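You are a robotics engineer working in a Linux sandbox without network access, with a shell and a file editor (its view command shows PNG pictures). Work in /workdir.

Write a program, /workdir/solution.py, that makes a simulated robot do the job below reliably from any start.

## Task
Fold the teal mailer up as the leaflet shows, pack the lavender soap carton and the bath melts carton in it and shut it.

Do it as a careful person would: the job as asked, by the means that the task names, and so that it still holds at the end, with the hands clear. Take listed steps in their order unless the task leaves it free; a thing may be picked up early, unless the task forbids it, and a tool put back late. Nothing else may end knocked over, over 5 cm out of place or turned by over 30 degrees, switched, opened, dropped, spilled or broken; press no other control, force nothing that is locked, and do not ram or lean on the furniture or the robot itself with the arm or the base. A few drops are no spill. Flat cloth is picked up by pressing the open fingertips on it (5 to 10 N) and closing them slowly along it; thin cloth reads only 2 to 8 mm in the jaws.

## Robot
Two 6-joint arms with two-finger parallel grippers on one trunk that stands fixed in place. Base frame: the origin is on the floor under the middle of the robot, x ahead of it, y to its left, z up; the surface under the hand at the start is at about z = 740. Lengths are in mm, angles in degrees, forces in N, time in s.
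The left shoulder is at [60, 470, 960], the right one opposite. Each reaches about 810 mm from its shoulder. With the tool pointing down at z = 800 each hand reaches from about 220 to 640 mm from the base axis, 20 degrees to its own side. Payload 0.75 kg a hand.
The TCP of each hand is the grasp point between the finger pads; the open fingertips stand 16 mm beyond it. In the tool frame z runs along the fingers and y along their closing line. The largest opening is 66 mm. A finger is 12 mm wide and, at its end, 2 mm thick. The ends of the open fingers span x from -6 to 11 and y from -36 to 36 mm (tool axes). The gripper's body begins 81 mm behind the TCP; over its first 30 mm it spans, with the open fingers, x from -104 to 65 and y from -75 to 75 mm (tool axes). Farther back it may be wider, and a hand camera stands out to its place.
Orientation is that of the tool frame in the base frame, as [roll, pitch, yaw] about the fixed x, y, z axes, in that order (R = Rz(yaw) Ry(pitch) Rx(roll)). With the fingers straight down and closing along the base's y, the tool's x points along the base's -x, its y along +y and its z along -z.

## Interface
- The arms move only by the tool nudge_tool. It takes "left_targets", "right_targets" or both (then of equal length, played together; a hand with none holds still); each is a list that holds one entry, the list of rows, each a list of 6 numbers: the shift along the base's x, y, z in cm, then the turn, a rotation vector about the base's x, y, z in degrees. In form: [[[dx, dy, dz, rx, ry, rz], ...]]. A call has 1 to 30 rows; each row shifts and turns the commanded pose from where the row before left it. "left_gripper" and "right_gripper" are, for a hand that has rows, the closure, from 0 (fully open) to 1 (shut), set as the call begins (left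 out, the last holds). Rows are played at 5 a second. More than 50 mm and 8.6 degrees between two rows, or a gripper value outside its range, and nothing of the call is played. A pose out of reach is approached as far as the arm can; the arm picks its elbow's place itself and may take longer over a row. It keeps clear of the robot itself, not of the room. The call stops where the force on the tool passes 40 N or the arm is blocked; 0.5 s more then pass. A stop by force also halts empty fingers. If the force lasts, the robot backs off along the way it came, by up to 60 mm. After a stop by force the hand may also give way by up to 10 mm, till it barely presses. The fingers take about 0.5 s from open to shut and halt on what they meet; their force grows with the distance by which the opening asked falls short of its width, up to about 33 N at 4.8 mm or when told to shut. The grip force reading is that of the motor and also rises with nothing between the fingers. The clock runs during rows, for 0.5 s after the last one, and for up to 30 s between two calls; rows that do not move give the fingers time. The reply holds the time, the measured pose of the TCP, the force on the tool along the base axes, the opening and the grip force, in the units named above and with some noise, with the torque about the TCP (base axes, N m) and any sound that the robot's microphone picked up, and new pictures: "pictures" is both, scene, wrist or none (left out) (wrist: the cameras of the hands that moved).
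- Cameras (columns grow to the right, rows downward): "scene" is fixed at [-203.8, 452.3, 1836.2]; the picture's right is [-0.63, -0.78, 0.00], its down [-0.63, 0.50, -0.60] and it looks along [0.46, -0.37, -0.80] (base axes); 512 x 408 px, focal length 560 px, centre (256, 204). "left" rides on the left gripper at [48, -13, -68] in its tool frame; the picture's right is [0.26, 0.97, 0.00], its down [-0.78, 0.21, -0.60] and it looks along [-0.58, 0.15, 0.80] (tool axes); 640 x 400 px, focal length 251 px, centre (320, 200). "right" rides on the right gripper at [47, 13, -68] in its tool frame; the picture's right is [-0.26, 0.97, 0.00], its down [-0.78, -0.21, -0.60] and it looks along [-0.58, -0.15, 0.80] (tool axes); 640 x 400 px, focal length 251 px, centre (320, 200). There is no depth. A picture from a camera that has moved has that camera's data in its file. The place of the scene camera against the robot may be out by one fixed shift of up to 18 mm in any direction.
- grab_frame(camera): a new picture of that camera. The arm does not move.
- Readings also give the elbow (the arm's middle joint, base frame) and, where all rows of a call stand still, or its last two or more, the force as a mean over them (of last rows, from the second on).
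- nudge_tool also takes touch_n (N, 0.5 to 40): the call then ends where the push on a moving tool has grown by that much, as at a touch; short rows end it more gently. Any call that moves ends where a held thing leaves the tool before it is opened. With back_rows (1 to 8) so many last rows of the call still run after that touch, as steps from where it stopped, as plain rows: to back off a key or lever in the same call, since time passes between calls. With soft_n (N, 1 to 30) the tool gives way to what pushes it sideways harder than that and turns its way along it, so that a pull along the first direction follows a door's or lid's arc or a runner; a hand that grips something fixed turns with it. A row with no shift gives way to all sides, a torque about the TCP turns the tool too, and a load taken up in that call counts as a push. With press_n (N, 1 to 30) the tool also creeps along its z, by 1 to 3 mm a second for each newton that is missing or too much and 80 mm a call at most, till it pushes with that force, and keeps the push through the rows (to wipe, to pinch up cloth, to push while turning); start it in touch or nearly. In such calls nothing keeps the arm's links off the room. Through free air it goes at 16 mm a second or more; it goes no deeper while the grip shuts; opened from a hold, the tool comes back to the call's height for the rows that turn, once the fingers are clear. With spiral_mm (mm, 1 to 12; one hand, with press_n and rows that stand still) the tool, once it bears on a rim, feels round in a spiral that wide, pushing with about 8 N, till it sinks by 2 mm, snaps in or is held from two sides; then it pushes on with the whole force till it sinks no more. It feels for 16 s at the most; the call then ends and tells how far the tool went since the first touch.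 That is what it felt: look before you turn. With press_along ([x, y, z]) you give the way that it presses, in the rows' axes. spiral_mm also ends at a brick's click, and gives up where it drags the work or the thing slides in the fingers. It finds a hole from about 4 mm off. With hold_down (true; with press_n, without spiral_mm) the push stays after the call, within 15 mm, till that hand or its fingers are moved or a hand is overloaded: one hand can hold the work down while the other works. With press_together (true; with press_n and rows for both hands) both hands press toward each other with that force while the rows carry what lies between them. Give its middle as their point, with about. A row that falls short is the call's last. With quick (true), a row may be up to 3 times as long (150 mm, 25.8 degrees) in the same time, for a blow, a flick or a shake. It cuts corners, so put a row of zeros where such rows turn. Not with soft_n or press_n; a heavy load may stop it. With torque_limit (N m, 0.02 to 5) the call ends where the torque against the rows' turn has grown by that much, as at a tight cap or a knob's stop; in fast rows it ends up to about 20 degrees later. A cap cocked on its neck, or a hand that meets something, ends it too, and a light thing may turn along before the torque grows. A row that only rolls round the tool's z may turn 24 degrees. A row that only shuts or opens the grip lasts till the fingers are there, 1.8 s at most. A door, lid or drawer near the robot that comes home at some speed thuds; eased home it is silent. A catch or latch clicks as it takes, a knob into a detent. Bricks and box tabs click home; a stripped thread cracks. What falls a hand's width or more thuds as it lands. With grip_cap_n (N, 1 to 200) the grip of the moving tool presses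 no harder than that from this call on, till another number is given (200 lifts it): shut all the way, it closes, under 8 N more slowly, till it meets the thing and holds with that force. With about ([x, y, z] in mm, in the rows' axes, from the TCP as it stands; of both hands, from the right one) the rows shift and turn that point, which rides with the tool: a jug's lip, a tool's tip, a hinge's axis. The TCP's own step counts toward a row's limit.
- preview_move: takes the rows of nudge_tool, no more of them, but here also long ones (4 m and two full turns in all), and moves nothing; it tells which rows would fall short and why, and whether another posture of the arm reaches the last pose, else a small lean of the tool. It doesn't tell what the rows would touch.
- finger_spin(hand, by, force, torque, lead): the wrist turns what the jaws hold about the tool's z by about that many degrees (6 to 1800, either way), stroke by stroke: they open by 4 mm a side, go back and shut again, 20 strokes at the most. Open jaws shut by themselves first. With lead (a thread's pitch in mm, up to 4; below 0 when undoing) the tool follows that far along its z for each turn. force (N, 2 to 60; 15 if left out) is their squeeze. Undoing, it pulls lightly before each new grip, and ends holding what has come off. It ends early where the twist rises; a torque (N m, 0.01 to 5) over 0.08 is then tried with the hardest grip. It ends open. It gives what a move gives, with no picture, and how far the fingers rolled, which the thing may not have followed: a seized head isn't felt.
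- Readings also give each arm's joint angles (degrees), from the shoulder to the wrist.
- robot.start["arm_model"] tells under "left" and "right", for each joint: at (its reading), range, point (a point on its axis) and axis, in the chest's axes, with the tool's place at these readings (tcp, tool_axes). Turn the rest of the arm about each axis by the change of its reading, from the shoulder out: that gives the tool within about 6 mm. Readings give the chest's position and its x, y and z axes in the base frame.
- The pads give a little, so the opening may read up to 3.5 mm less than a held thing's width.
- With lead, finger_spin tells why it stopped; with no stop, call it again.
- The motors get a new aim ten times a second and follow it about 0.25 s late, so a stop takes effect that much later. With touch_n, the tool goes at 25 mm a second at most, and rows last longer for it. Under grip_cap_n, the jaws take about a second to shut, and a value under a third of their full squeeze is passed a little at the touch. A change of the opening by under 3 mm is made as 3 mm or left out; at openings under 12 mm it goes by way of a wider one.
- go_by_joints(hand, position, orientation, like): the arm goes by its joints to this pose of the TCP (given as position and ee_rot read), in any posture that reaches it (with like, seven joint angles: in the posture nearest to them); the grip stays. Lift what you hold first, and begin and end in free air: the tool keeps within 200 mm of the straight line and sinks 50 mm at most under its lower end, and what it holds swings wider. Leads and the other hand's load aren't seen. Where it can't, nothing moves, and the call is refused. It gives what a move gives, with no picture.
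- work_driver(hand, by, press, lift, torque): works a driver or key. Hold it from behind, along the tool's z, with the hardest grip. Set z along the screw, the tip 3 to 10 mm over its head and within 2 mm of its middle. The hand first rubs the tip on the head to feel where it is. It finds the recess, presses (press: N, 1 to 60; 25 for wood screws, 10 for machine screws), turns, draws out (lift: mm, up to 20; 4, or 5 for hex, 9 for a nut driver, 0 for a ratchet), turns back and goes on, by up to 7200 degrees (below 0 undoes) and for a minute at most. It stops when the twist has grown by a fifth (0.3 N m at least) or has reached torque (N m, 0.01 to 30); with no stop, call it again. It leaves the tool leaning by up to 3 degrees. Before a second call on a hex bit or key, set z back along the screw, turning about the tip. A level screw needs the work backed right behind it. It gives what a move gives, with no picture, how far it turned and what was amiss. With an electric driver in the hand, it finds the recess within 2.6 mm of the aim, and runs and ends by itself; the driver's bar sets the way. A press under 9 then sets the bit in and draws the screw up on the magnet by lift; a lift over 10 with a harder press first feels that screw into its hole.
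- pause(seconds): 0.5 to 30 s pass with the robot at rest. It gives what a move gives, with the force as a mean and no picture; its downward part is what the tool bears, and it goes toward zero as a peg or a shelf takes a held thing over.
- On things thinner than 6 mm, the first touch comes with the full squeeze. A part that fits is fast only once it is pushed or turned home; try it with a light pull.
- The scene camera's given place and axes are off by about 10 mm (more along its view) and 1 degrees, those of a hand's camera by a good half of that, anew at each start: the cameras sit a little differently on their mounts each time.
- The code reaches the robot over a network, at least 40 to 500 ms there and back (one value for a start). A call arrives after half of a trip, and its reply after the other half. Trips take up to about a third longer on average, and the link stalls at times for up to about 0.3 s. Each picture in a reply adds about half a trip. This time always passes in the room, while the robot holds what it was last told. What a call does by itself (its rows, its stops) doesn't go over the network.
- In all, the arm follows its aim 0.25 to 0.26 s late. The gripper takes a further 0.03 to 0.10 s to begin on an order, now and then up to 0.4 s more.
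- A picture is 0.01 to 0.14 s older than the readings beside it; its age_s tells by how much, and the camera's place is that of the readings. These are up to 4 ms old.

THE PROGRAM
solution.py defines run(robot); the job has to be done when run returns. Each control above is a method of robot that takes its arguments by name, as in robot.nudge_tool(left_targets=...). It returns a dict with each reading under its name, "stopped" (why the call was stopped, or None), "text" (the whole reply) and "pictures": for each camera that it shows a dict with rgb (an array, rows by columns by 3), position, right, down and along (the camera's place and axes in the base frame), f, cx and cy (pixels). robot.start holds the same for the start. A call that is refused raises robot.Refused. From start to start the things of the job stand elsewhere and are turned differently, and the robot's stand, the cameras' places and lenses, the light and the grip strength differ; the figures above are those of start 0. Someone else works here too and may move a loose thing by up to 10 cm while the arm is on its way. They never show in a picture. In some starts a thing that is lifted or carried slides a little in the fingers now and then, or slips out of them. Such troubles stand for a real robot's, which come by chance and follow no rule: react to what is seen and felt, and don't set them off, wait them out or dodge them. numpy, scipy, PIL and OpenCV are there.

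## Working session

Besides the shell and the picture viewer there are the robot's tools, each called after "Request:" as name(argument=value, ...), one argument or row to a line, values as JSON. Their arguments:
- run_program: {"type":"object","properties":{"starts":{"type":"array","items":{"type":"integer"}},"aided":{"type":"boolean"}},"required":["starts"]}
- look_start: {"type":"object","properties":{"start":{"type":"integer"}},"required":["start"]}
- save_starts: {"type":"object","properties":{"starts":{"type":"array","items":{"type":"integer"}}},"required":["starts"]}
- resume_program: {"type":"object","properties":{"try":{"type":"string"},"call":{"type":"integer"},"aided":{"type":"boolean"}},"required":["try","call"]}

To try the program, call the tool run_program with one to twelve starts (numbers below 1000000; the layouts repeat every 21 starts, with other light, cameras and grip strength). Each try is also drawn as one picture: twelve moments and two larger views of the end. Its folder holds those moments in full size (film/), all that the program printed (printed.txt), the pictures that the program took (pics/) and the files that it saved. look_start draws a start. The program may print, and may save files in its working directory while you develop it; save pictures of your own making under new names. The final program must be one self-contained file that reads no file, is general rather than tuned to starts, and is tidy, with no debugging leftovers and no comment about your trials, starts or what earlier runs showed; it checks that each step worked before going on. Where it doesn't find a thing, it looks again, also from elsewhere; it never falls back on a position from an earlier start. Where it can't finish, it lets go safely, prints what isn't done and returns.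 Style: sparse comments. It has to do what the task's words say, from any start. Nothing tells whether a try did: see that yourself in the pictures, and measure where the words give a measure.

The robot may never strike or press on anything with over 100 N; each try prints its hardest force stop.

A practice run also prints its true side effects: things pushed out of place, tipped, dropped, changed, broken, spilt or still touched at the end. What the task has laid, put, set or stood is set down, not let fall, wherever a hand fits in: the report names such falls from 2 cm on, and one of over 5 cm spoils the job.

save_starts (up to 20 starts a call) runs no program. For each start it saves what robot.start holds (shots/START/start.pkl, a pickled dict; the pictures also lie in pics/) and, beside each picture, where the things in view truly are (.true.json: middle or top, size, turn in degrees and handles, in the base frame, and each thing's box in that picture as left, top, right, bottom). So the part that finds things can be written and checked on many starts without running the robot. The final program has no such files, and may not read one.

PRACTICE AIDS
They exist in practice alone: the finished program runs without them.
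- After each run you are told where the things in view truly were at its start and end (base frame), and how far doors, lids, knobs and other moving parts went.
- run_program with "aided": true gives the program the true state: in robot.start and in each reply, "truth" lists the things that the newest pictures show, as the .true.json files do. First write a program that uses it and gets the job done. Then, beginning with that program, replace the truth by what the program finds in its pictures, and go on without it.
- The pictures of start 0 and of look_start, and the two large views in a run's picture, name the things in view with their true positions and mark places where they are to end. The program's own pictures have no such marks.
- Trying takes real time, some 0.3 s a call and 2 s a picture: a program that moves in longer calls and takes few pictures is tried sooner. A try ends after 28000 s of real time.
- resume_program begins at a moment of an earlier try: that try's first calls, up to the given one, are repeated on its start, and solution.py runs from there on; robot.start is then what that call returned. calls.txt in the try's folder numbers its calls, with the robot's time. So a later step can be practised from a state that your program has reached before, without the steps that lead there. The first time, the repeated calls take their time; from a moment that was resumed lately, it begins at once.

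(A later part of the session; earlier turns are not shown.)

```bash
cd /workdir; cat src/c_box.py src/f_job.py
```

```text
# ---------------------------------------------------------------- the mailer
# Box frame: u to the right, v toward the lid, w up from the table. Outlines are those of the flat blank.

CARD = 2.8


def both(half):
    return half + [(-u, v) for u, v in half[::-1] if u]


def blank():
    """Each panel's parent, a point and the axis of its crease, and its outline."""
    panels = {
        'base': (None, (0, 0), X, both([(93.2, -56.3), (93.2, 56.3)])),
        'front': ('base', (0, -56.3), -X, both([(0, -109), (7.5, -112), (11, -119), (91, -119), (91, -56.3)])),
        'back': ('base', (0, 56.3), X, both([(91, 56.3), (91, 119.5)])),
        'lid': ('back', (0, 119.5), X, both([(82.2, 119.5), (82.2, 229.3)])),
        'tuck': ('lid', (0, 229.3), X, both([(77, 229.3), (76.5, 265), (75, 273), (71, 279), (65, 283.3), (57, 285)]))}
    ear = [(90, 59.5), (139, 59.5), (142, 62.5), (142, 101.8), (118, 115.2), (90, 117.5)]
    wing = [(82.2, 122.5), (91, 124.2), (100, 128), (108, 133.5), (116, 141), (128, 156), (136, 170), (136, 203), (82.2, 223)]
    for hand in HANDS:
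        s = -SIDE[hand]
        for name, parent, crease, outline in (
                ('outer', 'base', 93.2, [(93.2, -57.3), (156.3, -57.3), (156.3, 57.3), (93.2, 57.3)]),
                ('top', hand + ' outer', 156.3, [(156.3, -53.2), (163.2, -53.2), (163.2, 53.2), (156.3, 53.2)]),
                ('inner', hand + ' top', 163.2, [(163.2, -53), (225, -50), (225, 50), (163.2, 53)]),
                ('front ear', 'front', 90, [(u, -v) for u, v in ear[::-1]]),
                ('back ear', 'back', 90, ear),
                ('wing', 'lid', 82.2, wing)):
            panels[f'{hand} {name}'] = parent, (s * crease, 0), -s * Y, [(s * u, v) for u, v in outline[::int(s)]]
    return {n: (parent, vec(*at, CARD / 2), axis, np.array(outline, float)) for n, (parent, at, axis, outline) in panels.items()}


PANELS = blank()


class Mailer:
    """Where the mailer lies and how far each crease is folded."""

    def __init__(self, x, y, yaw, folds=()):
        self.x, self.y, self.yaw = x, y, yaw
        self.folds = {**dict.fromkeys(PANELS, 0.0), **dict(folds)}
        self.R = rot(Z, yaw)
        self.U, self.V = self.R[:, 0], self.R[:, 1]

    def folded(self, folds):
        return Mailer(self.x, self.y, self.yaw, {**self.folds, **folds})

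    def frame(self, panel):
        parent, at, axis, _ = PANELS[panel]
        if parent is None:
            return vec(self.x, self.y, TABLE), self.R
        p, R = self.frame(parent)
        turned = R @ rot(axis, self.folds[panel])
        return p + (R - turned) @ at, turned

    def at(self, u, v, w=0.0, panel='base'):
        p, R = self.frame(panel)
        return p + R @ vec(u, v, w)

    def distance(self, points):
        """How far each point is from the nearest panel."""
        nearest = np.full(len(points), np.inf)
        for name, (_, _, _, outline) in PANELS.items():
            p, R = self.frame(name)
            local = (points - p) @ R
            beside = np.maximum(np.maximum(outline.min(0) - local[:, :2], local[:, :2] - outline.max(0)), 0)
            nearest = np.minimum(nearest, np.sqrt((beside ** 2).sum(1) + local[:, 2] ** 2))
        return nearest


def aim_tool(along, camera):
    """Tool axes with the fingers along that way and the camera's side as near as can be to the other."""
    z = unit(along)
    x = unit(camera - z * (z @ camera))
    return np.column_stack([x, cross(z, x), z])


def finger(R, toward, width):
    """Tip of the finger that stands on that side of the tool."""
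    return TIP + Y * np.sign(R[:, 1] @ toward) * width / 2


# ---------------------------------------------------------------- the job

NEAR, FAR, WORK = Mailer(315, -25, -115), Mailer(448, -35, -80), Mailer(405, 0, -90)
DECK = vec(185, 845)
RIM = 66.0


def other(hand):
    return HANDS[hand == 'left']


def sin(degrees):
    return np.sin(np.radians(degrees))


def cos(degrees):
    return np.cos(np.radians(degrees))


class Job:
    def __init__(self, robot):
        self.robot, self.body = robot, Body(robot)
        self.arms = self.body.arms
        self.box = None

    def tool(self, hand, tilt, bearing, camera):
        """Tool axes: leaning by tilt toward the hand's own side (bearing 0), the lid (90) or the robot (-90)."""
        out = -SIDE[hand] * self.box.U
        back = sin(tilt) * (cos(bearing) * out + sin(bearing) * self.box.V) + cos(tilt) * Z
        return aim_tool(-back, cos(camera) * out + sin(camera) * self.box.V)

    def spot(self, hand, u, v, w=0.0, panel='base', folds=()):
        """A point of the mailer, with u counted toward that hand's side."""
        name = panel if panel in PANELS else f'{hand} {panel}'
        folds = {n if n in PANELS else f'{hand} {n}': a for n, a in dict(folds).items()}
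        return self.box.folded(folds).at(-SIDE[hand] * u, v, w, name)

    def go(self, hand, ways, width=None, step=12, squeeze=200):
        """Play one hand's waypoints; if the other holds the mailer down, it braces against their pushes."""
        paths, holder = {hand: ways if isinstance(ways, list) else [ways]}, self.arms[other(hand)]
        pushes = [way.push * vec(1, 1, 0) for way in paths[hand]]
        if holder.push[2] < -12 and (np.any(pushes) or np.any(holder.push[:2])):
            paths[holder.hand] = [Way(push=holder.push[2] * Z - 0.8 * push) for push in pushes]
        self.body.move(step=step, grip=None if width is None else {hand: width}, squeeze=squeeze, **paths)

    def wait(self, seconds):
        self.body.take(self.robot.pause(seconds=seconds))

    def room(self, hand, postures):
        """How clear the hand is of the mailer, the other hand, the table and the deck in each posture."""
        balls = [self.arms[hand].balls(q) for q in postures]
        centres, radii = np.vstack([c for c, _ in balls]), np.concatenate([r for _, r in balls])
        theirs, their_radii = self.arms[other(hand)].balls(self.arms[other(hand)].q)
        free = np.min([centres[:, 2] - TABLE, (np.linalg.norm(centres[:, None] - theirs, axis=2) - their_radii).min(1),
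                       np.linalg.norm(np.maximum(centres[:, [0, 2]] - DECK, 0), axis=1), self.box.distance(centres)], axis=0)
        return (free - radii).reshape(len(postures), -1).min(1)

    def travel(self, hand, way, width=None, then=()):
        """Swing through free air to a waypoint, by a detour if the straight way is not clear."""
        arm, best = self.arms[hand], None
        ends = arm.aim, arm.posture(way)
        enough = min(20, *(self.room(hand, ends) - 3))
        for back, out, up in ((0, 0, 0), (0, 0, 50), (0, 70, 30), (30, 70, 90), (30, 150, 60), (80, 150, 140)):
            shift = vec(-back, out * SIDE[hand], up)
            stops = [arm.solve(arm.pose(q)[0] + shift, arm.pose(q)[1], q)[0] for q in ends if up] + [ends[1]]
            room = self.room(hand, np.vstack([np.linspace(a, b, 14) for a, b in zip([ends[0]] + stops, stops)])).min()
            if best is None or room > best[0]:
                best = room, stops
            if room >= enough:
                break
        if best[0] < enough:
            log('   tight travel', hand, round(best[0]), round(enough))
        self.body.move(step=45, turn=12, grip=None if width is None else {hand: width},
                       **{hand: [Way(q=q, point=way.point) for q in best[1]] + list(then)})

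    def withdraw(self, hand, distance=60, out=0, width=None):
        """Take the hand back along its fingers and up, then out to its side."""
        arm = self.arms[hand]
        p, R = arm.pose(arm.aim)
        back = p + 8 * Z - distance * R[:, 2]
        self.go(hand, [Way(p + 8 * Z), Way(back), Way(back - out * SIDE[hand] * self.box.U)], width, 25)

    def plant(self, hand, p, force, point=TIP):
        """Set a fingertip down from just above and press; gives the place where it bears."""
        arm = self.arms[hand]
        self.go(hand, Way(p + 7 * Z, point=point), step=8)
        self.body.settle(hand, within=1.5)
        for depth in (0, 2, 4, 6, 8, 11):
            self.go(hand, [Way(p - depth * Z, point=point), Way(push=-min(force, 6) * Z, point=point)], step=4)
            at = arm.pose(point=point)[0]
            if arm.force[2] > 3.5 and at[2] > p[2] - depth - 0.3:
                break
        else:
            raise Failed(f'the {hand} hand found nothing to press on')
        arm.aim = arm.solve(at, arm.pose(arm.aim)[1], arm.aim, point)[0]
        if force > 6:
            self.go(hand, Way(push=-force * Z, point=point))
        return at

    def hold(self, hand, u, v, tilt, bearing, camera, force=18, height=CARD):
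        """Press the mailer to the table with the fingertips."""
        R = self.tool(hand, tilt, bearing, camera)
        p = self.spot(hand, u, v, height)
        self.travel(hand, Way(p + 20 * Z - 85 * R[:, 2], R), 0, [Way(p + 20 * Z)])
        self.plant(hand, p + 2.5 * sin(tilt) * Z, force)

    def drag(self, goal, grips, tools):
        """Slide the mailer to a new place under a fingertip of each hand."""
        start, force = self.box, 9
        for h in HANDS:
            p, R = start.at(*grips[h], CARD), tools[h]
            self.travel(h, Way(p + 20 * Z - 85 * R[:, 2], R), 0, [Way(p + 20 * Z)])
        first = {h: self.plant(h, start.at(*grips[h], CARD + 2.5), force) for h in HANDS}
        paths = {h: [] for h in HANDS}
        for t in np.linspace(0, 1, 5)[1:]:
            box = Mailer(start.x + (goal.x - start.x) * t, start.y + (goal.y - start.y) * t, start.yaw + wrap(goal.yaw - start.yaw) * t)
            turn = box.R @ start.R.T
            for h, path in paths.items():
                p = box.at(0, 0) + turn @ (first[h] - start.at(0, 0))
                path.append(Way(p, tools[h], force * (0.6 * unit(p - (path[-1].p if path else first[h]) + 1e-6) - Z)))
        self.body.move(step=14, **paths)
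        show(self.body, 'dragged', *HANDS)
        self.body.move(**{h: Way(push=-3 * Z) for h in HANDS})
        ends = {h: self.arms[h].pose() for h in HANDS}
        self.body.move(step=25, **{h: [Way(p + 8 * Z), Way(p + 20 * Z - 85 * R[:, 2])] for h, (p, R) in ends.items()})

    def shift(self, goal):
        """Drag the mailer, with its back wall up, by its side flaps."""
        tools = {h: aim_tool(-Z - 0.25 * SIDE[h] * Y + 0.05 * self.box.V, SIDE[h] * (Y - self.box.U)) for h in HANDS}
        self.drag(goal, {h: (-SIDE[h] * 180, -8) for h in HANDS}, tools)

    def slide(self, hand, shift):
        """Take the mailer along under the fingertip that holds it."""
        arm = self.arms[hand]
        self.go(hand, Way(push=-9 * Z))
        self.go(hand, [Way(push=5 * unit(shift) - 9 * Z), Way(arm.pose(arm.aim)[0] + shift, push=5 * unit(shift) - 9 * Z), Way(push=-3 * Z)], step=16)

    def pry(self, hand, edge, out, pivot, axis, camera, lifts):
        """Raise a flat panel's edge by friction and ease it back, so that it keeps a bend. Gives the table's height as felt."""
        arm, holder, width = self.arms[hand], self.arms[other(hand)], 24
        R = aim_tool(-cos(11) * Z - sin(11) * out, camera)
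        point, along = finger(R, out, width), np.cross(Z, out)
        inward = along * np.clip(unit(holder.pose()[0] - edge) @ along, -0.15, 0.15) - out
        pivot = pivot * vec(1, 1, 0) + TABLE * Z

        def way(angle, force, back=0):
            p = floor + pivot + rot(axis, angle) @ (edge + back * out - pivot)
            return Way(p, rot(axis, 0.85 * angle) @ R, force * rot(axis, 0.7 * angle) @ inward, point)
        self.travel(hand, Way(edge + 5 * out + 45 * Z, R, point=point), width)
        for angle, force in lifts:
            floor = Z * (self.plant(hand, edge + 5 * out, 5, point) - edge)[2]
            self.go(hand, Way(edge + floor - out, push=7 * inward - 4 * Z, point=point))
            self.go(hand, Way(push=force * inward - 2 * Z, point=point))
            edge = edge + out * np.clip((arm.pose(point=point)[0] - edge) @ out, -5, 4)
            self.go(hand, [way(angle / 2, force), way(angle, force)], step=5)
            self.wait(4)
            slip = (way(angle, 0).p - arm.pose(point=point)[0]) @ rot(axis, angle) @ out
            show(self.body, f'pried {angle} slip {slip:.1f} floor {floor[2]:.1f}', hand)
            eased = [way(0.6 * angle - 3, force), way(0.6 * angle - 3, 0, 3)] if slip < 7 else [way(angle, 0, 3)]
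            self.go(hand, eased + [Way(edge + 12 * out + Z * (eased[-1].p - edge + 5)[2], R, point=point)], step=6)
            show(self.body, 'eased', hand)
        return floor

    def hook(self, hand, edge, out, R, depth, width=0, point=TIP):
        """Bring a fingertip down before a raised edge; gives the waypoint under that edge."""
        self.travel(hand, Way(edge + 16 * out + 30 * Z, R, point=point), width, [Way(edge + 10 * out + 3.5 * Z, point=point)])
        self.body.settle(hand)
        show(self.body, 'low', hand)
        return Way(edge - depth * out + 3.5 * Z, point=point)

    def bend(self, hand, panel, u, v, folds, R, force=0.0, gap=1.0):
        """Waypoint with the shut tips against the outside of a panel that is folded so far."""
        p, inward = self.spot(hand, u, v, -gap, panel, folds), self.spot(hand, u, v, 1 - gap, panel, folds)
        steep = max(0.0, (p - inward)[2] - 0.3) * 4 * (panel in ('front', 'lid'))
        return Way(p, R, force * unit(inward - p - steep * Z))

    def crease(self, hand, way, seconds):
        """Push on till the tips have come to the waypoint, and give the crease time to set."""
        arm, force = self.arms[hand], np.linalg.norm(way.push)
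        inward = way.push / force
        for _ in range(5):
            short = (way.p - arm.pose()[0]) @ inward
            log('      short', round(short, 1), round(force, 1))
            if short < 1.5:
                break
            force += min(0.3 * short, 1.5)
            self.go(hand, Way(push=force * inward))
        self.wait(seconds)
        show(self.body, f'crease {force:.1f} short {(way.p - arm.pose()[0]) @ inward:.1f}', hand)

    def raise_back(self, hand):
        self.hold(other(hand), 10, -30, 42, 0, 90)
        self.locate()
        box, side = self.box, -SIDE[hand] * self.box.U
        out = cos(20) * box.V + sin(20) * side
        floor = self.pry(hand, self.spot(hand, 102, 215.6), out, box.at(0, 56.3), box.U, side - sin(20) * out, [(33, 6)])
        floor = cheat(self, floor, {'back': 6})

        R = self.tool(hand, 59, 0, -90)
        point = finger(R, -Z, 66)
        ways = [self.hook(hand, self.spot(hand, 77, 255) + floor, side, R, 15, 66, point)]
        for angle in (20, 40, 65, 90, 65, 42):
            R = aim_tool(self.tool(hand, 68, angle / 6, 0)[:, 2], rot(box.U, 0.75 * angle) @ -box.V)
            ways.append(Way(self.spot(hand, 58, 250, -3, 'lid', {'back': angle, 'lid': 7}), R, point=point))
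        self.go(hand, ways[:5], step=16)
        self.wait(2)
        show(self.body, '90', hand)
        self.go(hand, ways[5:] + [Way(ways[-1].p + 45 * side + 15 * Z, point=point)], step=22)
< truncated lines 294-306 >
...(135, 25, 105, 2, 33, 35, 5.5), way(153, 25, 104, 2, 22, 30, 11)]
        self.go(hand, ways, step=16)
        self.crease(hand, ways[-1], 6)
        self.go(hand, [Way(w.p, w.R) for w in ways[-2:2:-1]] + [way(74, 50, 150, 3, 56, 55, 0), way(66, 190, 165, 3, 45, 30, 0)], step=22)
        self.withdraw(other(hand))

    def start_front(self, hand):
        """Bend the front crease by holding the front wall down and tipping all the rest up by the tuck flap."""
        self.hold(other(hand), 20, -84, 14, 8, 90)
        self.locate()
        box, side = self.box, -SIDE[hand] * self.box.U
        up = box.frame('tuck')[1][:, 1]
        p, R = self.spot(hand, 56, 252, CARD / 2, 'tuck'), aim_tool(-cos(28) * side - sin(28) * up, -up)
        pivot = box.at(0, -56.3, CARD / 2)

        def way(angle):
            turn = rot(box.U, angle)
            return Way(pivot + turn @ (p - pivot), turn @ R)
        self.travel(hand, Way(p - 55 * R[:, 2], R), 66, [way(0)])
        self.go(hand, Way(), 0)
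        self.wait(0.5)
        show(self.body, f'pinched {self.arms[hand].width}', hand)
        self.go(hand, [way(a) for a in (12, 25, 38, 51)], step=18)
        self.wait(4)
        show(self.body, 'tipped', hand)
        snap(self.body, 'tipped', 'scene', az=250)
        snap(self.body, 'tipped', az=160)
        self.go(hand, [way(38), way(25)], step=18)
        show(self.body, 'eased', hand)
        self.withdraw(other(hand), 70, 60)
        self.go(hand, [way(14), way(0)], step=18)
        show(self.body, 'down', hand)
        self.go(hand, Way(), 66)
        self.go(hand, Way(p - 70 * R[:, 2]), step=20)

    def raise_front(self, hand):
        self.hold(other(hand), 27, -4, 27, -18, 90, 20)
        self.lean(other(hand), 5)
        self.locate()
        R = self.tool(hand, 42, -90, 0)
        point = finger(R, -Z, 66)
        ways = [self.hook(hand, self.spot(hand, 62, -116, 3), -self.box.V, R, 14, 66, point)]
        ways[0].push = 1.5 * self.box.V
        for angle, v, gap, force in ((35, -105, 7, 3), (55, -101, 3, 3.5), (75, -100, 1, 4.5), (98, -100, 1, 5)):
            ways.append(self.bend(hand, 'front', 62, v, {'front': angle}, R, force, gap))
            ways[-1].point = point
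        for w in ways:
            self.go(hand, w, step=9)
            show(self.body, 'carry', hand)
        self.wait(2)
        self.go(hand, [Way(w.p, point=point) for w in ways[-2:1:-1]] + [Way(self.spot(hand, 70, -112, 30), point=point),
                                                                        Way(self.spot(hand, 90, -118, 90), point=point)], step=18)
        self.lean(other(hand), -5)
        self.withdraw(other(hand), 70)

    def crease_front(self, hand):
        def way(angle, tilt, force=0.0, gap=4.0):
            return self.bend(hand, 'front', -28, -100, {'front': angle}, self.tool(hand, tilt, -90, -90), force, gap)
        self.hold(other(hand), 72, 20, 48, 0, 90)
        self.locate()
        first = way(self.box.folds['front'], 36, 0, 22)
        self.travel(hand, Way(first.p + 55 * Z, first.R), 0, [first])
        ways = [way(70, 36, 3, 8), way(88, 36, 4), way(105, 36, 5), way(122, 37, 6), way(138, 38, 6.5), way(157, 38, 11)]
        for w in ways:
            self.go(hand, w, step=9)
            show(self.body, 'carry', hand)
        self.crease(hand, ways[-1], 6)
        self.go(hand, [Way(w.p, w.R) for w in ways[-2::-1]] + [Way(self.spot(hand, -20, -85, 95)), Way(self.spot(hand, 130, -85, 110))], step=16)
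        self.withdraw(other(hand), 90)

    def right_wall(self, hand, wall):
        """Nudge the front or back wall upright again."""
        if wall == 'back':
            R = self.tool(hand, 60, 12, -80)
            ways = [self.bend(hand, 'wing', u, 185, {wall: angle, 'lid': 3, 'wing': 5}, R, force, 4) for u, angle, force in ((175, 66, 0), (112, 66, 0), (112, 100, 1))]
        else:
            R = self.tool(hand, 56, -22, -22)
            ways = [self.bend(hand, wall, u, -100, {wall: angle}, R, force, 4) for u, angle, force in ((150, 62, 0), (78, 62, 0), (78, 102, 2))]
        self.travel(hand, ways[0], 0, ways[1:2])
        self.go(hand, [ways[2], ways[2]], step=14)
        show(self.body, 'nudge', hand)
        self.go(hand, [ways[1], ways[0]], step=18)

    def hold_floor(self, hand):
        self.hold(hand, 44, -8, 18, -30, 90)

    def lean(self, hand, degrees):
        """Rock the holding hand toward the lid, whose wings then stand back from the ears."""
        arm = self.arms[hand]
        self.go(hand, Way(R=rot(self.box.U, -degrees) @ arm.pose(arm.aim)[1], push=arm.push))

    def fold_ear(self, hand, wall):
        s, ear = (1 if wall == 'back' else -1), wall + ' ear'
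        first, last = (10, -20) if s > 0 else (-10, 5)

        def way(angle, force=0.0, gap=2.0, u=131):
            bearing = first + (last - first) * np.clip(angle / 110, 0, 1)
            R = self.tool(hand, 50 - angle / 35, bearing, 90 if s > 0 else bearing)
            return self.bend(hand, ear, u, 86 if s > 0 else -73 - min(max(angle - 50, 0) / 4, 12), {ear: angle}, R, force, gap)
        rest = min(self.box.folds[f'{hand} {ear}'], 0)
        self.travel(hand, way(rest, 0, 16, 175), 0, [way(rest, 0, 16)])
        ways = [way(rest, 0, 6), way(5, 1, 5), way(30, 1.5, 5), way(60, 1.5), way(90, 2), way(115, 2), way(138, 2)]
        self.go(hand, ways)
        self.crease(hand, ways[-1], 6)
        self.go(hand, [way(115), way(90), way(65), Way(self.spot(hand, 175, 15 * s, 75))], step=18)

    def wall_tool(self, hand, tilt, lean=None):
        lean = np.interp(tilt, (11, 18, 25, 32), (28, 26, 19, 14)) if lean is None else lean
        return rot(self.box.U, lean) @ self.tool(hand, tilt, 0, -90)

    def raise_side(self, hand):
        box, side = self.box, -SIDE[hand] * self.box.U
        floor = self.pry(hand, self.spot(hand, 225, -8), side, self.spot(hand, 156, 0), np.cross(side, Z), box.V, [(44, 6.5)])
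        floor = cheat(self, floor, {hand + ' top': 4, hand + ' inner': 16})
        R = self.wall_tool(hand, 60, 0)
        point = finger(R, -Z, 66)
        ways = [self.hook(hand, self.spot(hand, 223, -10) + floor, side, R, 38, 66, point)]
        for angle in (8, 25, 45, 65, 86):
            p = self.spot(hand, 178, -10, -1, 'inner', {'outer': angle, 'top': 20, 'inner': 3})
            ways.append(Way(p + floor, self.wall_tool(hand, 62 - angle / 4, angle / 5), point=point))
        for w in ways:
            self.go(hand, w, step=14)
            show(self.body, 'up', hand)
        self.wait(1)
        self.go(hand, [ways[-2], ways[-3], Way(ways[-3].p + 12 * side - 10 * Z, point=point),
                       Way(ways[-3].p + 75 * side + 50 * Z, point=point), Way(ways[-3].p + 115 * side + 25 * Z, point=point)], step=25)
        show(self.body, 'let go', hand)

    def roll_wall(self, hand):
        """Roll the side wall over the ears with one finger while the other keeps it upright, then pinch its foot."""
        side = -SIDE[hand] * self.box.U

        def tool(tilt):
            return rot(self.box.U, 7) @ self.tool(hand, tilt, 0, 90)

        def way(outer, turn, u, width, tilt, force=0.0, gap=0.5):
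            top = np.clip(turn - 22, 4, 92)
            w = self.bend(hand, 'inner', u, -10, {'outer': outer, 'top': top, 'inner': turn - top}, tool(tilt), force, gap)
            w.point = finger(w.R, -side, width)
            return w
        self.travel(hand, way(self.box.folds[hand + ' outer'], 20, 208, 44, 8, 0, 32), 44)
        for outer, turn, u, tilt, force, gap in ((45, 20, 208, 10, 0, 14), (68, 22, 205, 15, 1, 5), (88, 22, 190, 21, 1, 2), (90, 24, 173, 21, 2, 1),
                                                 (90, 45, 173, 21, 7, 1), (90, 65, 173, 21, 9, 1), (90, 88, 174, 21, 10, 1)):
            self.go(hand, way(outer, turn, u, 44, tilt, force, gap), step=14)
            snap(self.body, 'up', hand, az=180, el=5); show(self.body, 'over', hand)
        snap(self.body, 'up', hand, az=180, el=5)
        for turn, u, width, tilt, force in ((108, 175, 29, 20, 10), (122, 178, 27, 17, 8), (134, 190, 31, 12, 4), (143, 204, 37, 9, 3), (150, 214, 37, 6, 2)):
            w = way(90, turn, u, width, tilt, force)
            self.go(hand, w, width, step=8)
            show(self.body, f'roll {turn} w{self.arms[hand].width}', hand)
            if turn in (120, 150):
                snap(self.body, str(turn), hand, az=180, el=5)
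        for width, z, tilt in ((28, 12, 2), (18, 10, 0), (9, 10, -1)):
            self.go(hand, Way(self.spot(hand, 94.6 - width / 2, -10, z), tool(tilt)), width)
            show(self.body, f'shut w{self.arms[hand].width}', hand)
        self.go(hand, Way(), 0)
        self.wait(1)
        show(self.body, f'pinched w{self.arms[hand].width}', hand)
        snap(self.body, 'pinched', hand, az=180, el=5)
        self.go(hand, Way(push=-8 * Z))
        self.go(hand, Way(push=-6 * Z), 11)
        show(self.body, f'loose w{self.arms[hand].width}', hand)
        self.go(hand, Way(), 26)
        self.go(hand, [Way(self.spot(hand, 90, -10, 50)), Way(self.spot(hand, 90, -10, 90))], step=16)
        self.go(hand, Way(self.spot(hand, 89, -10, 88), tool(8)), 0)
        self.plant(hand, self.spot(hand, 89, -10, 67), 19)
        show(self.body, f'seated {self.body.clicks}', hand)
        self.withdraw(hand, 60, 110)

    def hold_rim(self, hand):
        self.hold(hand, 90, -14, 44, 0, 90, 15, RIM)

    def fold_tuck(self, hand):
        """Take the tuck flap by its faces from the side and turn it over."""
        side = -SIDE[hand] * self.box.U

        def way(angle, back=0):
            box = self.box.folded({'tuck': angle})
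            up = box.frame('tuck')[1][:, 1]
            R = aim_tool(-cos(8) * side - sin(8) * up, up)
            return Way(box.at(-SIDE[hand] * 54, 265, CARD / 2, 'tuck') - back * R[:, 2], R)
        rest = self.box.folds['tuck']
        self.travel(hand, way(rest, 50), 50, [way(rest)])
        self.go(hand, Way(), 0)
        self.wait(0.5)
        show(self.body, f'pinched {self.arms[hand].width}', hand)
        self.go(hand, [way(a) for a in np.linspace(rest, 128, 7)[1:]])
        self.wait(5)
        snap(self.body, 'tuck', hand, az=200)
        show(self.body, 'turned', hand)
        self.go(hand, [way(a) for a in (110, 92, 74)])
        self.go(hand, Way(), 30)
        self.go(hand, way(74, 100), step=20)

    def fold_wing(self, hand):
        """Push the lid's wing round with one finger and squeeze it against the lid with both."""
        front = -self.box.V

        def way(angle, width, bearing, force=0.0, gap=0.5):
            R = self.tool(hand, 66, bearing, 180)
            w = self.bend(hand, 'wing', 121, 164, {'wing': angle}, R, force, gap)
            w.point = finger(R, front, width)
            return w
        self.travel(hand, way(self.box.folds[hand + ' wing'], 62, 25, 0, 24), 62)
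        for angle, bearing, force in ((20, 22, 1.5), (45, 16, 2), (70, 8, 2), (95, 0, 2), (120, 0, 2)):
            self.go(hand, way(angle, 62, bearing, force))
            show(self.body, 'round', hand)
        snap(self.body, 'round', hand, az=200, el=60)
        for angle, width in ((135, 34), (150, 24), (166, 13)):
            self.go(hand, way(angle, width, 0), width)
            show(self.body, f'squeeze {self.arms[hand].width}', hand)
        self.wait(6)
        snap(self.body, 'squeezed', hand, az=200, el=60)
        self.go(hand, way(125, 62, 0), 62)
        self.go(hand, [way(95, 62, 0), Way(way(95, 62, 0).p - 90 * SIDE[hand] * self.box.U, point=way(0, 62, 0).point)], step=18)

    def shut(self, hand):
        """Straddle the lid's front edge, which keeps the tuck flap turned in, and bring the lid down."""
        def way(lid, tuck, width, gap=0.5, force=0.0):
            R = rot(self.box.U, 0.45 * lid) @ self.tool(hand, 22 - 0.28 * lid, 0, 180)
            w = self.bend(hand, 'tuck', 15, 254, {'lid': lid, 'tuck': tuck}, R, force, gap)
            w.point = finger(R, -self.box.V, width)
            return w
        lid, tuck = self.box.folds['lid'], self.box.folds['tuck']
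        self.travel(hand, way(lid, tuck, 52, 30), 52)
        for a, t, width in ((lid, tuck, 52), (lid, 100, 52), (lid + 5, 122, 34), (20, 122, 29), (35, 122, 29), (50, 122, 29), (60, 122, 29), (69, 118, 29)):
            self.go(hand, way(a, t, width, 0.5, 1), width)
            show(self.body, f'shut {a:.0f}', hand)
            if a in (20, 69):
                snap(self.body, 'shut', hand, az=270, el=10)
        R = self.arms[hand].pose(self.arms[hand].aim)[1]
        point = finger(R, self.box.V, 54)
        self.go(hand, Way(self.spot(hand, 15, 205, 0, 'lid', {'lid': 72}), point=point), 54)
        show(self.body, 'opened', hand)
        for a in (80, 90):
            self.go(hand, Way(self.spot(hand, 15, 205, 0, 'lid', {'lid': a}), push=-4 * Z, point=point))
            show(self.body, 'down', hand)
        for f in (10, 16, 22):
            self.go(hand, Way(push=-f * Z, point=point))
            show(self.body, 'press', hand)
        snap(self.body, 'pressed', hand, az=270, el=10)
        self.withdraw(hand, 60, 150)

    def grasp_tools(self, hand, carton):
        """Tool axes that reach the carton across its short side, the most upright first."""
        x, y, yaw, size = carton
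        home = unit(vec(60 - x, 470 * SIDE[hand] - y, 0))
        long = rot(Z, yaw)[:, 1]
        for lean in (0, 10, 20, 30):
            back = unit(Z + np.tan(np.radians(lean)) * (long * (home @ long) + 0.4 * (home - long * (home @ long))))
            for camera in sorted((long, -long), key=lambda c: -c @ home):
                yield aim_tool(-back, camera)

    def carry_carton(self, hand, carton, goal, yaws, clear):
        """Take the carton and set it down at the goal, turned to one of these yaws."""
        arm, (x, y, yaw, size) = self.arms[hand], carton
        p = vec(x, y, TABLE + 6)
        for R, turn in ((R, rot(Z, to - yaw)) for R in self.grasp_tools(hand, carton) for to in yaws):
            try:
                q = [arm.posture(Way(at + z * Z, axes)) for at, axes in ((p, R), (goal, turn @ R)) for z in (0, clear)]
            except Failed:
                continue
            if max(np.abs(j[5]) for j in q) < 160 and max(j[1] for j in q) < 66:
                break
        else:
            raise Failed('a carton is out of reach')
        self.travel(hand, Way(p + 80 * Z, R), 66, [Way(p + 30 * Z)])
        self.body.settle(hand)
        self.go(hand, Way(p), step=10)
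        self.body.move(grip={hand: 0}, squeeze=9, **{hand: Way()})
        self.wait(0.7)
        show(self.body, f'gripped {arm.width}', hand)
        self.go(hand, [Way(p + 15 * Z), Way(p + clear * Z)], step=20)
        self.body.move(step=30, turn=10, **{hand: [Way(q=q[3]), Way(goal + 20 * Z)]})
        self.body.settle(hand)
        self.go(hand, Way(goal + 5 * Z), step=6)
        self.body.move(grip={hand: size[0] + 9}, **{hand: Way()})
        self.go(hand, [Way(goal + 25 * Z), Way(goal + clear * Z)], step=20)
```

```bash
cd /workdir; sed -n 205,226p src/f_job.py; cat dev/dbg.py dev/e28.py dev/e36.py dev/mk.sh dev/mk2.sh dev/last.sh
```

```text
            R = aim_tool(self.tool(hand, 68, angle / 6, 0)[:, 2], rot(box.U, 0.75 * angle) @ -box.V)
            ways.append(Way(self.spot(hand, 58, 250, -3, 'lid', {'back': angle, 'lid': 7}), R, point=point))
        self.go(hand, ways[:5], step=16)
        self.wait(2)
        show(self.body, '90', hand)
        self.go(hand, ways[5:] + [Way(ways[-1].p + 45 * side + 15 * Z, point=point)], step=22)
        show(self.body, 'rel', hand)
        self.slide(other(hand), 60 * X)
        self.withdraw(other(hand))

    def crease_back(self, hand):
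        def way(angle, u, v, gap, tilt, bearing=0, force=1.5):
            return self.bend(hand, 'lid', u, v, {'back': angle, 'lid': max(v - 120, 0) / 16}, self.tool(hand, tilt, bearing, bearing - 90), force, gap)
        self.hold(other(hand), 150, 10, 43, 8, 90)
        self.locate()
        rest = self.box.folds['back']
        self.go(hand, [way(rest - 8, 125, 250, 10, 70, 0, 0), way(rest - 8, 60, 250, 10, 70, 0, 0)], 0, step=22)
        ways = [way(60, 55, 250, 8, 70), way(78, 55, 245, 6, 68, 15), way(93, 50, 195, 2, 60, 45), way(104, 40, 140, 2, 52, 52, 2),
                way(116, 30, 108, 2, 44, 45, 4), way(135, 25, 105, 2, 33, 35, 5.5), way(153, 25, 104, 2, 22, 30, 11)]
        self.go(hand, ways, step=16)
        self.crease(hand, ways[-1], 6)
        self.go(hand, [Way(w.p, w.R) for w in ways[-2:2:-1]] + [way(74, 50, 150, 3, 56, 55, 0), way(66, 190, 165, 3, 45, 30, 0)], step=22)


import pickle, traceback
np.set_printoptions(precision=1,suppress=True,linewidth=200)
LOG=[]
def log(*a):
    open('log.txt','a').write(' '.join(str(x) for x in a)+'\n')
_take=Body.take
KNOWN=('time','left_','right_','chest','left joints','right joints')
def take(self,reply):
    _take(self,reply)
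    self.n=getattr(self,'n',-1)+1
    self.T={x['name'].replace('teal mailer ',''):x for x in reply.get('truth',[])}
    extra=[l for l in reply['text'].split('\n') if not l.startswith(KNOWN)]
    if extra and "grown" not in reply["text"]: log('   !',self.n,' / '.join(extra)[:260])
    return reply
Body.take=take
_move=Body.move
def move(self,*a,**k):
    _move(self,*a,**k)
    LOG.append({h:dict(q=r.q,aim=r.aim,told=r.told,push=r.push,slack=r.slack,bias=r.bias,F=r.force,T=self.reply[h+'_torque'],moved=h in k) for h,r in self.arms.items()})
Body.move=move
def short(n): return ''.join(w[0] for w in n.split()).upper()
def show(b,tag,*hands):
    ALL=not hands
    m=b.T.get('teal mailer',{})
    s=' '.join(f"{h[0]}:e{ints(b.arms[h].pose()[0]-b.arms[h].pose(b.arms[h].aim)[0])} F{ints(b.arms[h].force)}" for h in hands)
    log(f"#{b.n} {b.reply['time']:.0f}s {tag} {s} |",ints(m.get('centre',[])[:2]),m.get('yaw'),m.get('tilt') or '',' '.join(f"{short(n)}={x["now"]:.0f}" for n,x in sorted(b.T.items()) if 'now' in x and abs(x['now'])>1.5 and (ALL or abs(x['now']-b.__dict__.setdefault('shown',{}).get(n,0))>1.5)),b.robot.contacts() if type(b.robot).__name__=='Mock' else '')
    b.__dict__.setdefault('shown',{}).update({n:x['now'] for n,x in b.T.items() if 'now' in x and abs(x['now']-b.__dict__.get('shown',{}).get(n,0))>1.5})
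def tool(hand,tilt,az,roll):
    """fingers lean by tilt toward the azimuth az (deg, mirrored for left); roll 0: camera side faces back to the shoulder"""
    s=SIDE[hand]
    return rot(Z,-s*az)@rot(Y,-tilt)@rot(Z,s*roll)@np.diag([-1.,1,-1])
def run(robot):
    try: main(robot)
    except Exception as e:
        log('EXC',repr(e),*[f'{f.name}:{f.lineno}' for f in traceback.extract_tb(e.__traceback__)][1:])
        if type(robot).__name__=='Mock': robot.draw('fail',az=270); robot.draw('fail',az=180)
    pickle.dump(LOG,open('moves.pkl','wb'))
CAL15={'left':([-0.3,-0.1,0.1,1.4,-1.2,-0.2],[-2.8,1.5,-0.7]),'right':([0.9,-0.1,0,-2.9,-0.7,2.1],[-2.9,2.7,-0.3])}
def peek(b,*cams):
    for c in cams: r=b.robot.grab_frame(camera=c); b.n+=1; b.T.update({x['name'].replace('teal mailer ',''):x for x in r.get('truth',[])})
def truth_frame(b):
    m=b.T['teal mailer']; c=vec(m['centre'][0],m['centre'][1],TABLE); R=rot(Z,m['yaw'])
    return (lambda u,v,w=0:c+R@vec(u,v,w)),R
import base64
def checkpoint(b,name,**v):
    x=b.job.box; v['box']=x.x,x.y,x.yaw,x.folds
    pickle.dump(dict(t=b.reply['time'],n=b.n,arms={h:a.__dict__ for h,a in b.arms.items()},v=v),open(name+'.ck','wb')); log('CHECKPOINT',name,b.n,b.reply['time'])
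def restore(robot):
    d=pickle.loads(base64.b64decode(STATE)); b=Body(robot); b.n=d['n']
    for h in HANDS: b.arms[h].__dict__.update(d['arms'][h])
    return b,d['v']
def touch(b,h,p,point=TIP,f=4):
    a=b.arms[h]
    b.move(**{h:Way(p+12*Z,point=point)},step=8); b.settle(h,within=1)
    b.move(**{h:Way(p+5*Z,point=point)},step=3)
    f0=a.force[2]; z=a.pose(point=point)[0][2]; out=[]
    for k in np.arange(3.5,-12,-1.5):
        b.move(**{h:Way(p+k*Z,point=point)})
        z1=a.pose(point=point)[0][2]; out.append(f'{k:.0f}:{z1-p[2]:.1f}/{a.force[2]-f0:.0f}')
        if a.force[2]-f0>f and z-z1<.75: break
        z=z1
    log('touch',h,*out,a.pose(point=point)[0]-p)
    return a.pose(point=point)[0]
NAMES={'front':'front wall','back':'back wall','lid':'lid','tuck':'tuck flap'}
for h in HANDS: NAMES.update({f'{h} outer':f'{h} outer wall',f'{h} top':f'{h} wall top',f'{h} inner':f'{h} inner wall',f'{h} front ear':f'{h} front ear',f'{h} back ear':f'{h} back ear',f'{h} wing':f'{h} lid wing'})
def truth_box(b):
    m=b.T['teal mailer']
    return Mailer(m['centre'][0],m['centre'][1],m['yaw'],{k:b.T[n]['now'] for k,n in NAMES.items() if n in b.T})

def ints(v): return ','.join(str(int(round(x))) for x in v)
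def snap(b,tag='',*cams,**k):
    if type(b.robot).__name__=='Mock': b.robot.draw(tag,**k)
    else: peek(b,*cams)
def begin(robot):
    b=Body(robot)
    for h in HANDS:
        a=b.arms[h]; a.offset,a.shift=map(np.array,CAL15[h])
        b.sync(h,a.solve(vec(340,250*SIDE[h],900),tool(h,10,60,0),vec(40,10,100,0,60,0))[0])
    peek(b,'scene'); return b
def wait(b,t): b.take(b.robot.pause(seconds=t))
def job(robot):
    j=Job(robot); b=j.body
    if 'STATE' in globals():
        d=pickle.loads(base64.b64decode(STATE)); b.n=d['n']
        for h in HANDS: b.arms[h].__dict__.update(d['arms'][h])
    else:
        for h in HANDS:
            a=b.arms[h]; a.offset,a.shift=map(np.array,CAL15[h])
            b.sync(h,a.solve(vec(300,330*SIDE[h],900),tool(h,10,60,0),vec(40,10,100,0,60,0))[0])
    b.job=j
    if 'STATE' in globals() and d['v'].get('box'): j.box=Mailer(*d['v']['box'])
    j.locate(); return j,b
def locate(self,*a,**k):
    peek(self.body,'scene'); old=self.box.folds if self.box else {}
    new=truth_box(self.body); self.box=Mailer(new.x,new.y,new.yaw,{**old,**{k:new.folds[k] for k,n in NAMES.items() if n in self.body.T}})
Job.locate=locate

def cheat(j,floor,folds):
    if type(j.robot).__name__=='Mock': j.robot.set_folds(folds)
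    return floor

CARTONS={'left':'lavender soap carton','right':'bath melts carton'}
def truth_carton(b,h):
    c=b.T[CARTONS[h]]; return c['centre'][0],c['centre'][1],c['yaw'],(52,76,19) if h=='left' else (46,70,18)
def steps(j,b):
    h='right'; o='left'
    def back(): j.raise_back(h)
    def front(): j.start_front(h)
    def back2(): j.crease_back(h)
    def p2(): j.shift(FAR)
    def front1(): j.raise_front(h)
    def front2(): j.crease_front(h)
    def p3(): j.shift(WORK)
    def ears():
        for x in ('left','right'):
            j.hold_floor(other(x)); j.lean(other(x),24); j.locate(); show(b,'leant')
            for wall in ('back','front'):
                j.fold_ear(x,wall); j.locate()
            j.lean(other(x),-24)
            if x=='left': j.withdraw(other(x),80,130)
    def nudge():
        for wall in ('front','back'): j.right_wall(h,wall)
    def side(): j.raise_side(h)
    def rolled(): j.roll_wall(h)
    return [back,front,back2,p2,front1,front2,p3,ears,nudge,side,rolled]
def main(robot):
    j,b=job(robot); show(b,"begin"); S=steps(j,b); names=[f.__name__ for f in S]
    for f in S[names.index(FIRST):names.index(LAST)+1]:
        f(); j.locate(); show(b,f.__name__); snap(b,f.__name__); checkpoint(b,f.__name__)
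def main(robot):
    j,b=job(robot)
    j.hold_rim('left'); j.locate()
    j.fold_tuck('right'); j.locate(); show(b,'tuck')
    j.fold_wing('right'); j.locate(); show(b,'wing')
    j.withdraw('left',60,40); j.hold_rim('right'); j.locate()
    j.fold_wing('left'); j.locate(); show(b,'wing')
    j.shut('left'); j.locate(); show(b,'end')
cd /workdir; cat src/*.py dev/dbg.py "$1" > solution.py
[ -n "$2" ] && python3 -c "
import base64,pickle,sys
d=open('$2','rb').read(); open('solution.py','a').write('\nSTATE=%r\n'%base64.b64encode(d))"
python3 -c "import ast;ast.parse(open('solution.py').read())"
# usage: mk2.sh file first last [ck]
cd /workdir; sh dev/mk.sh $1 $4; echo "FIRST,LAST='$2','$3'" >> solution.py
cd /workdir; d=$(ls -d runs/* | tail -1); echo $d; cat $d/log.txt | tail -${1:-60}
```

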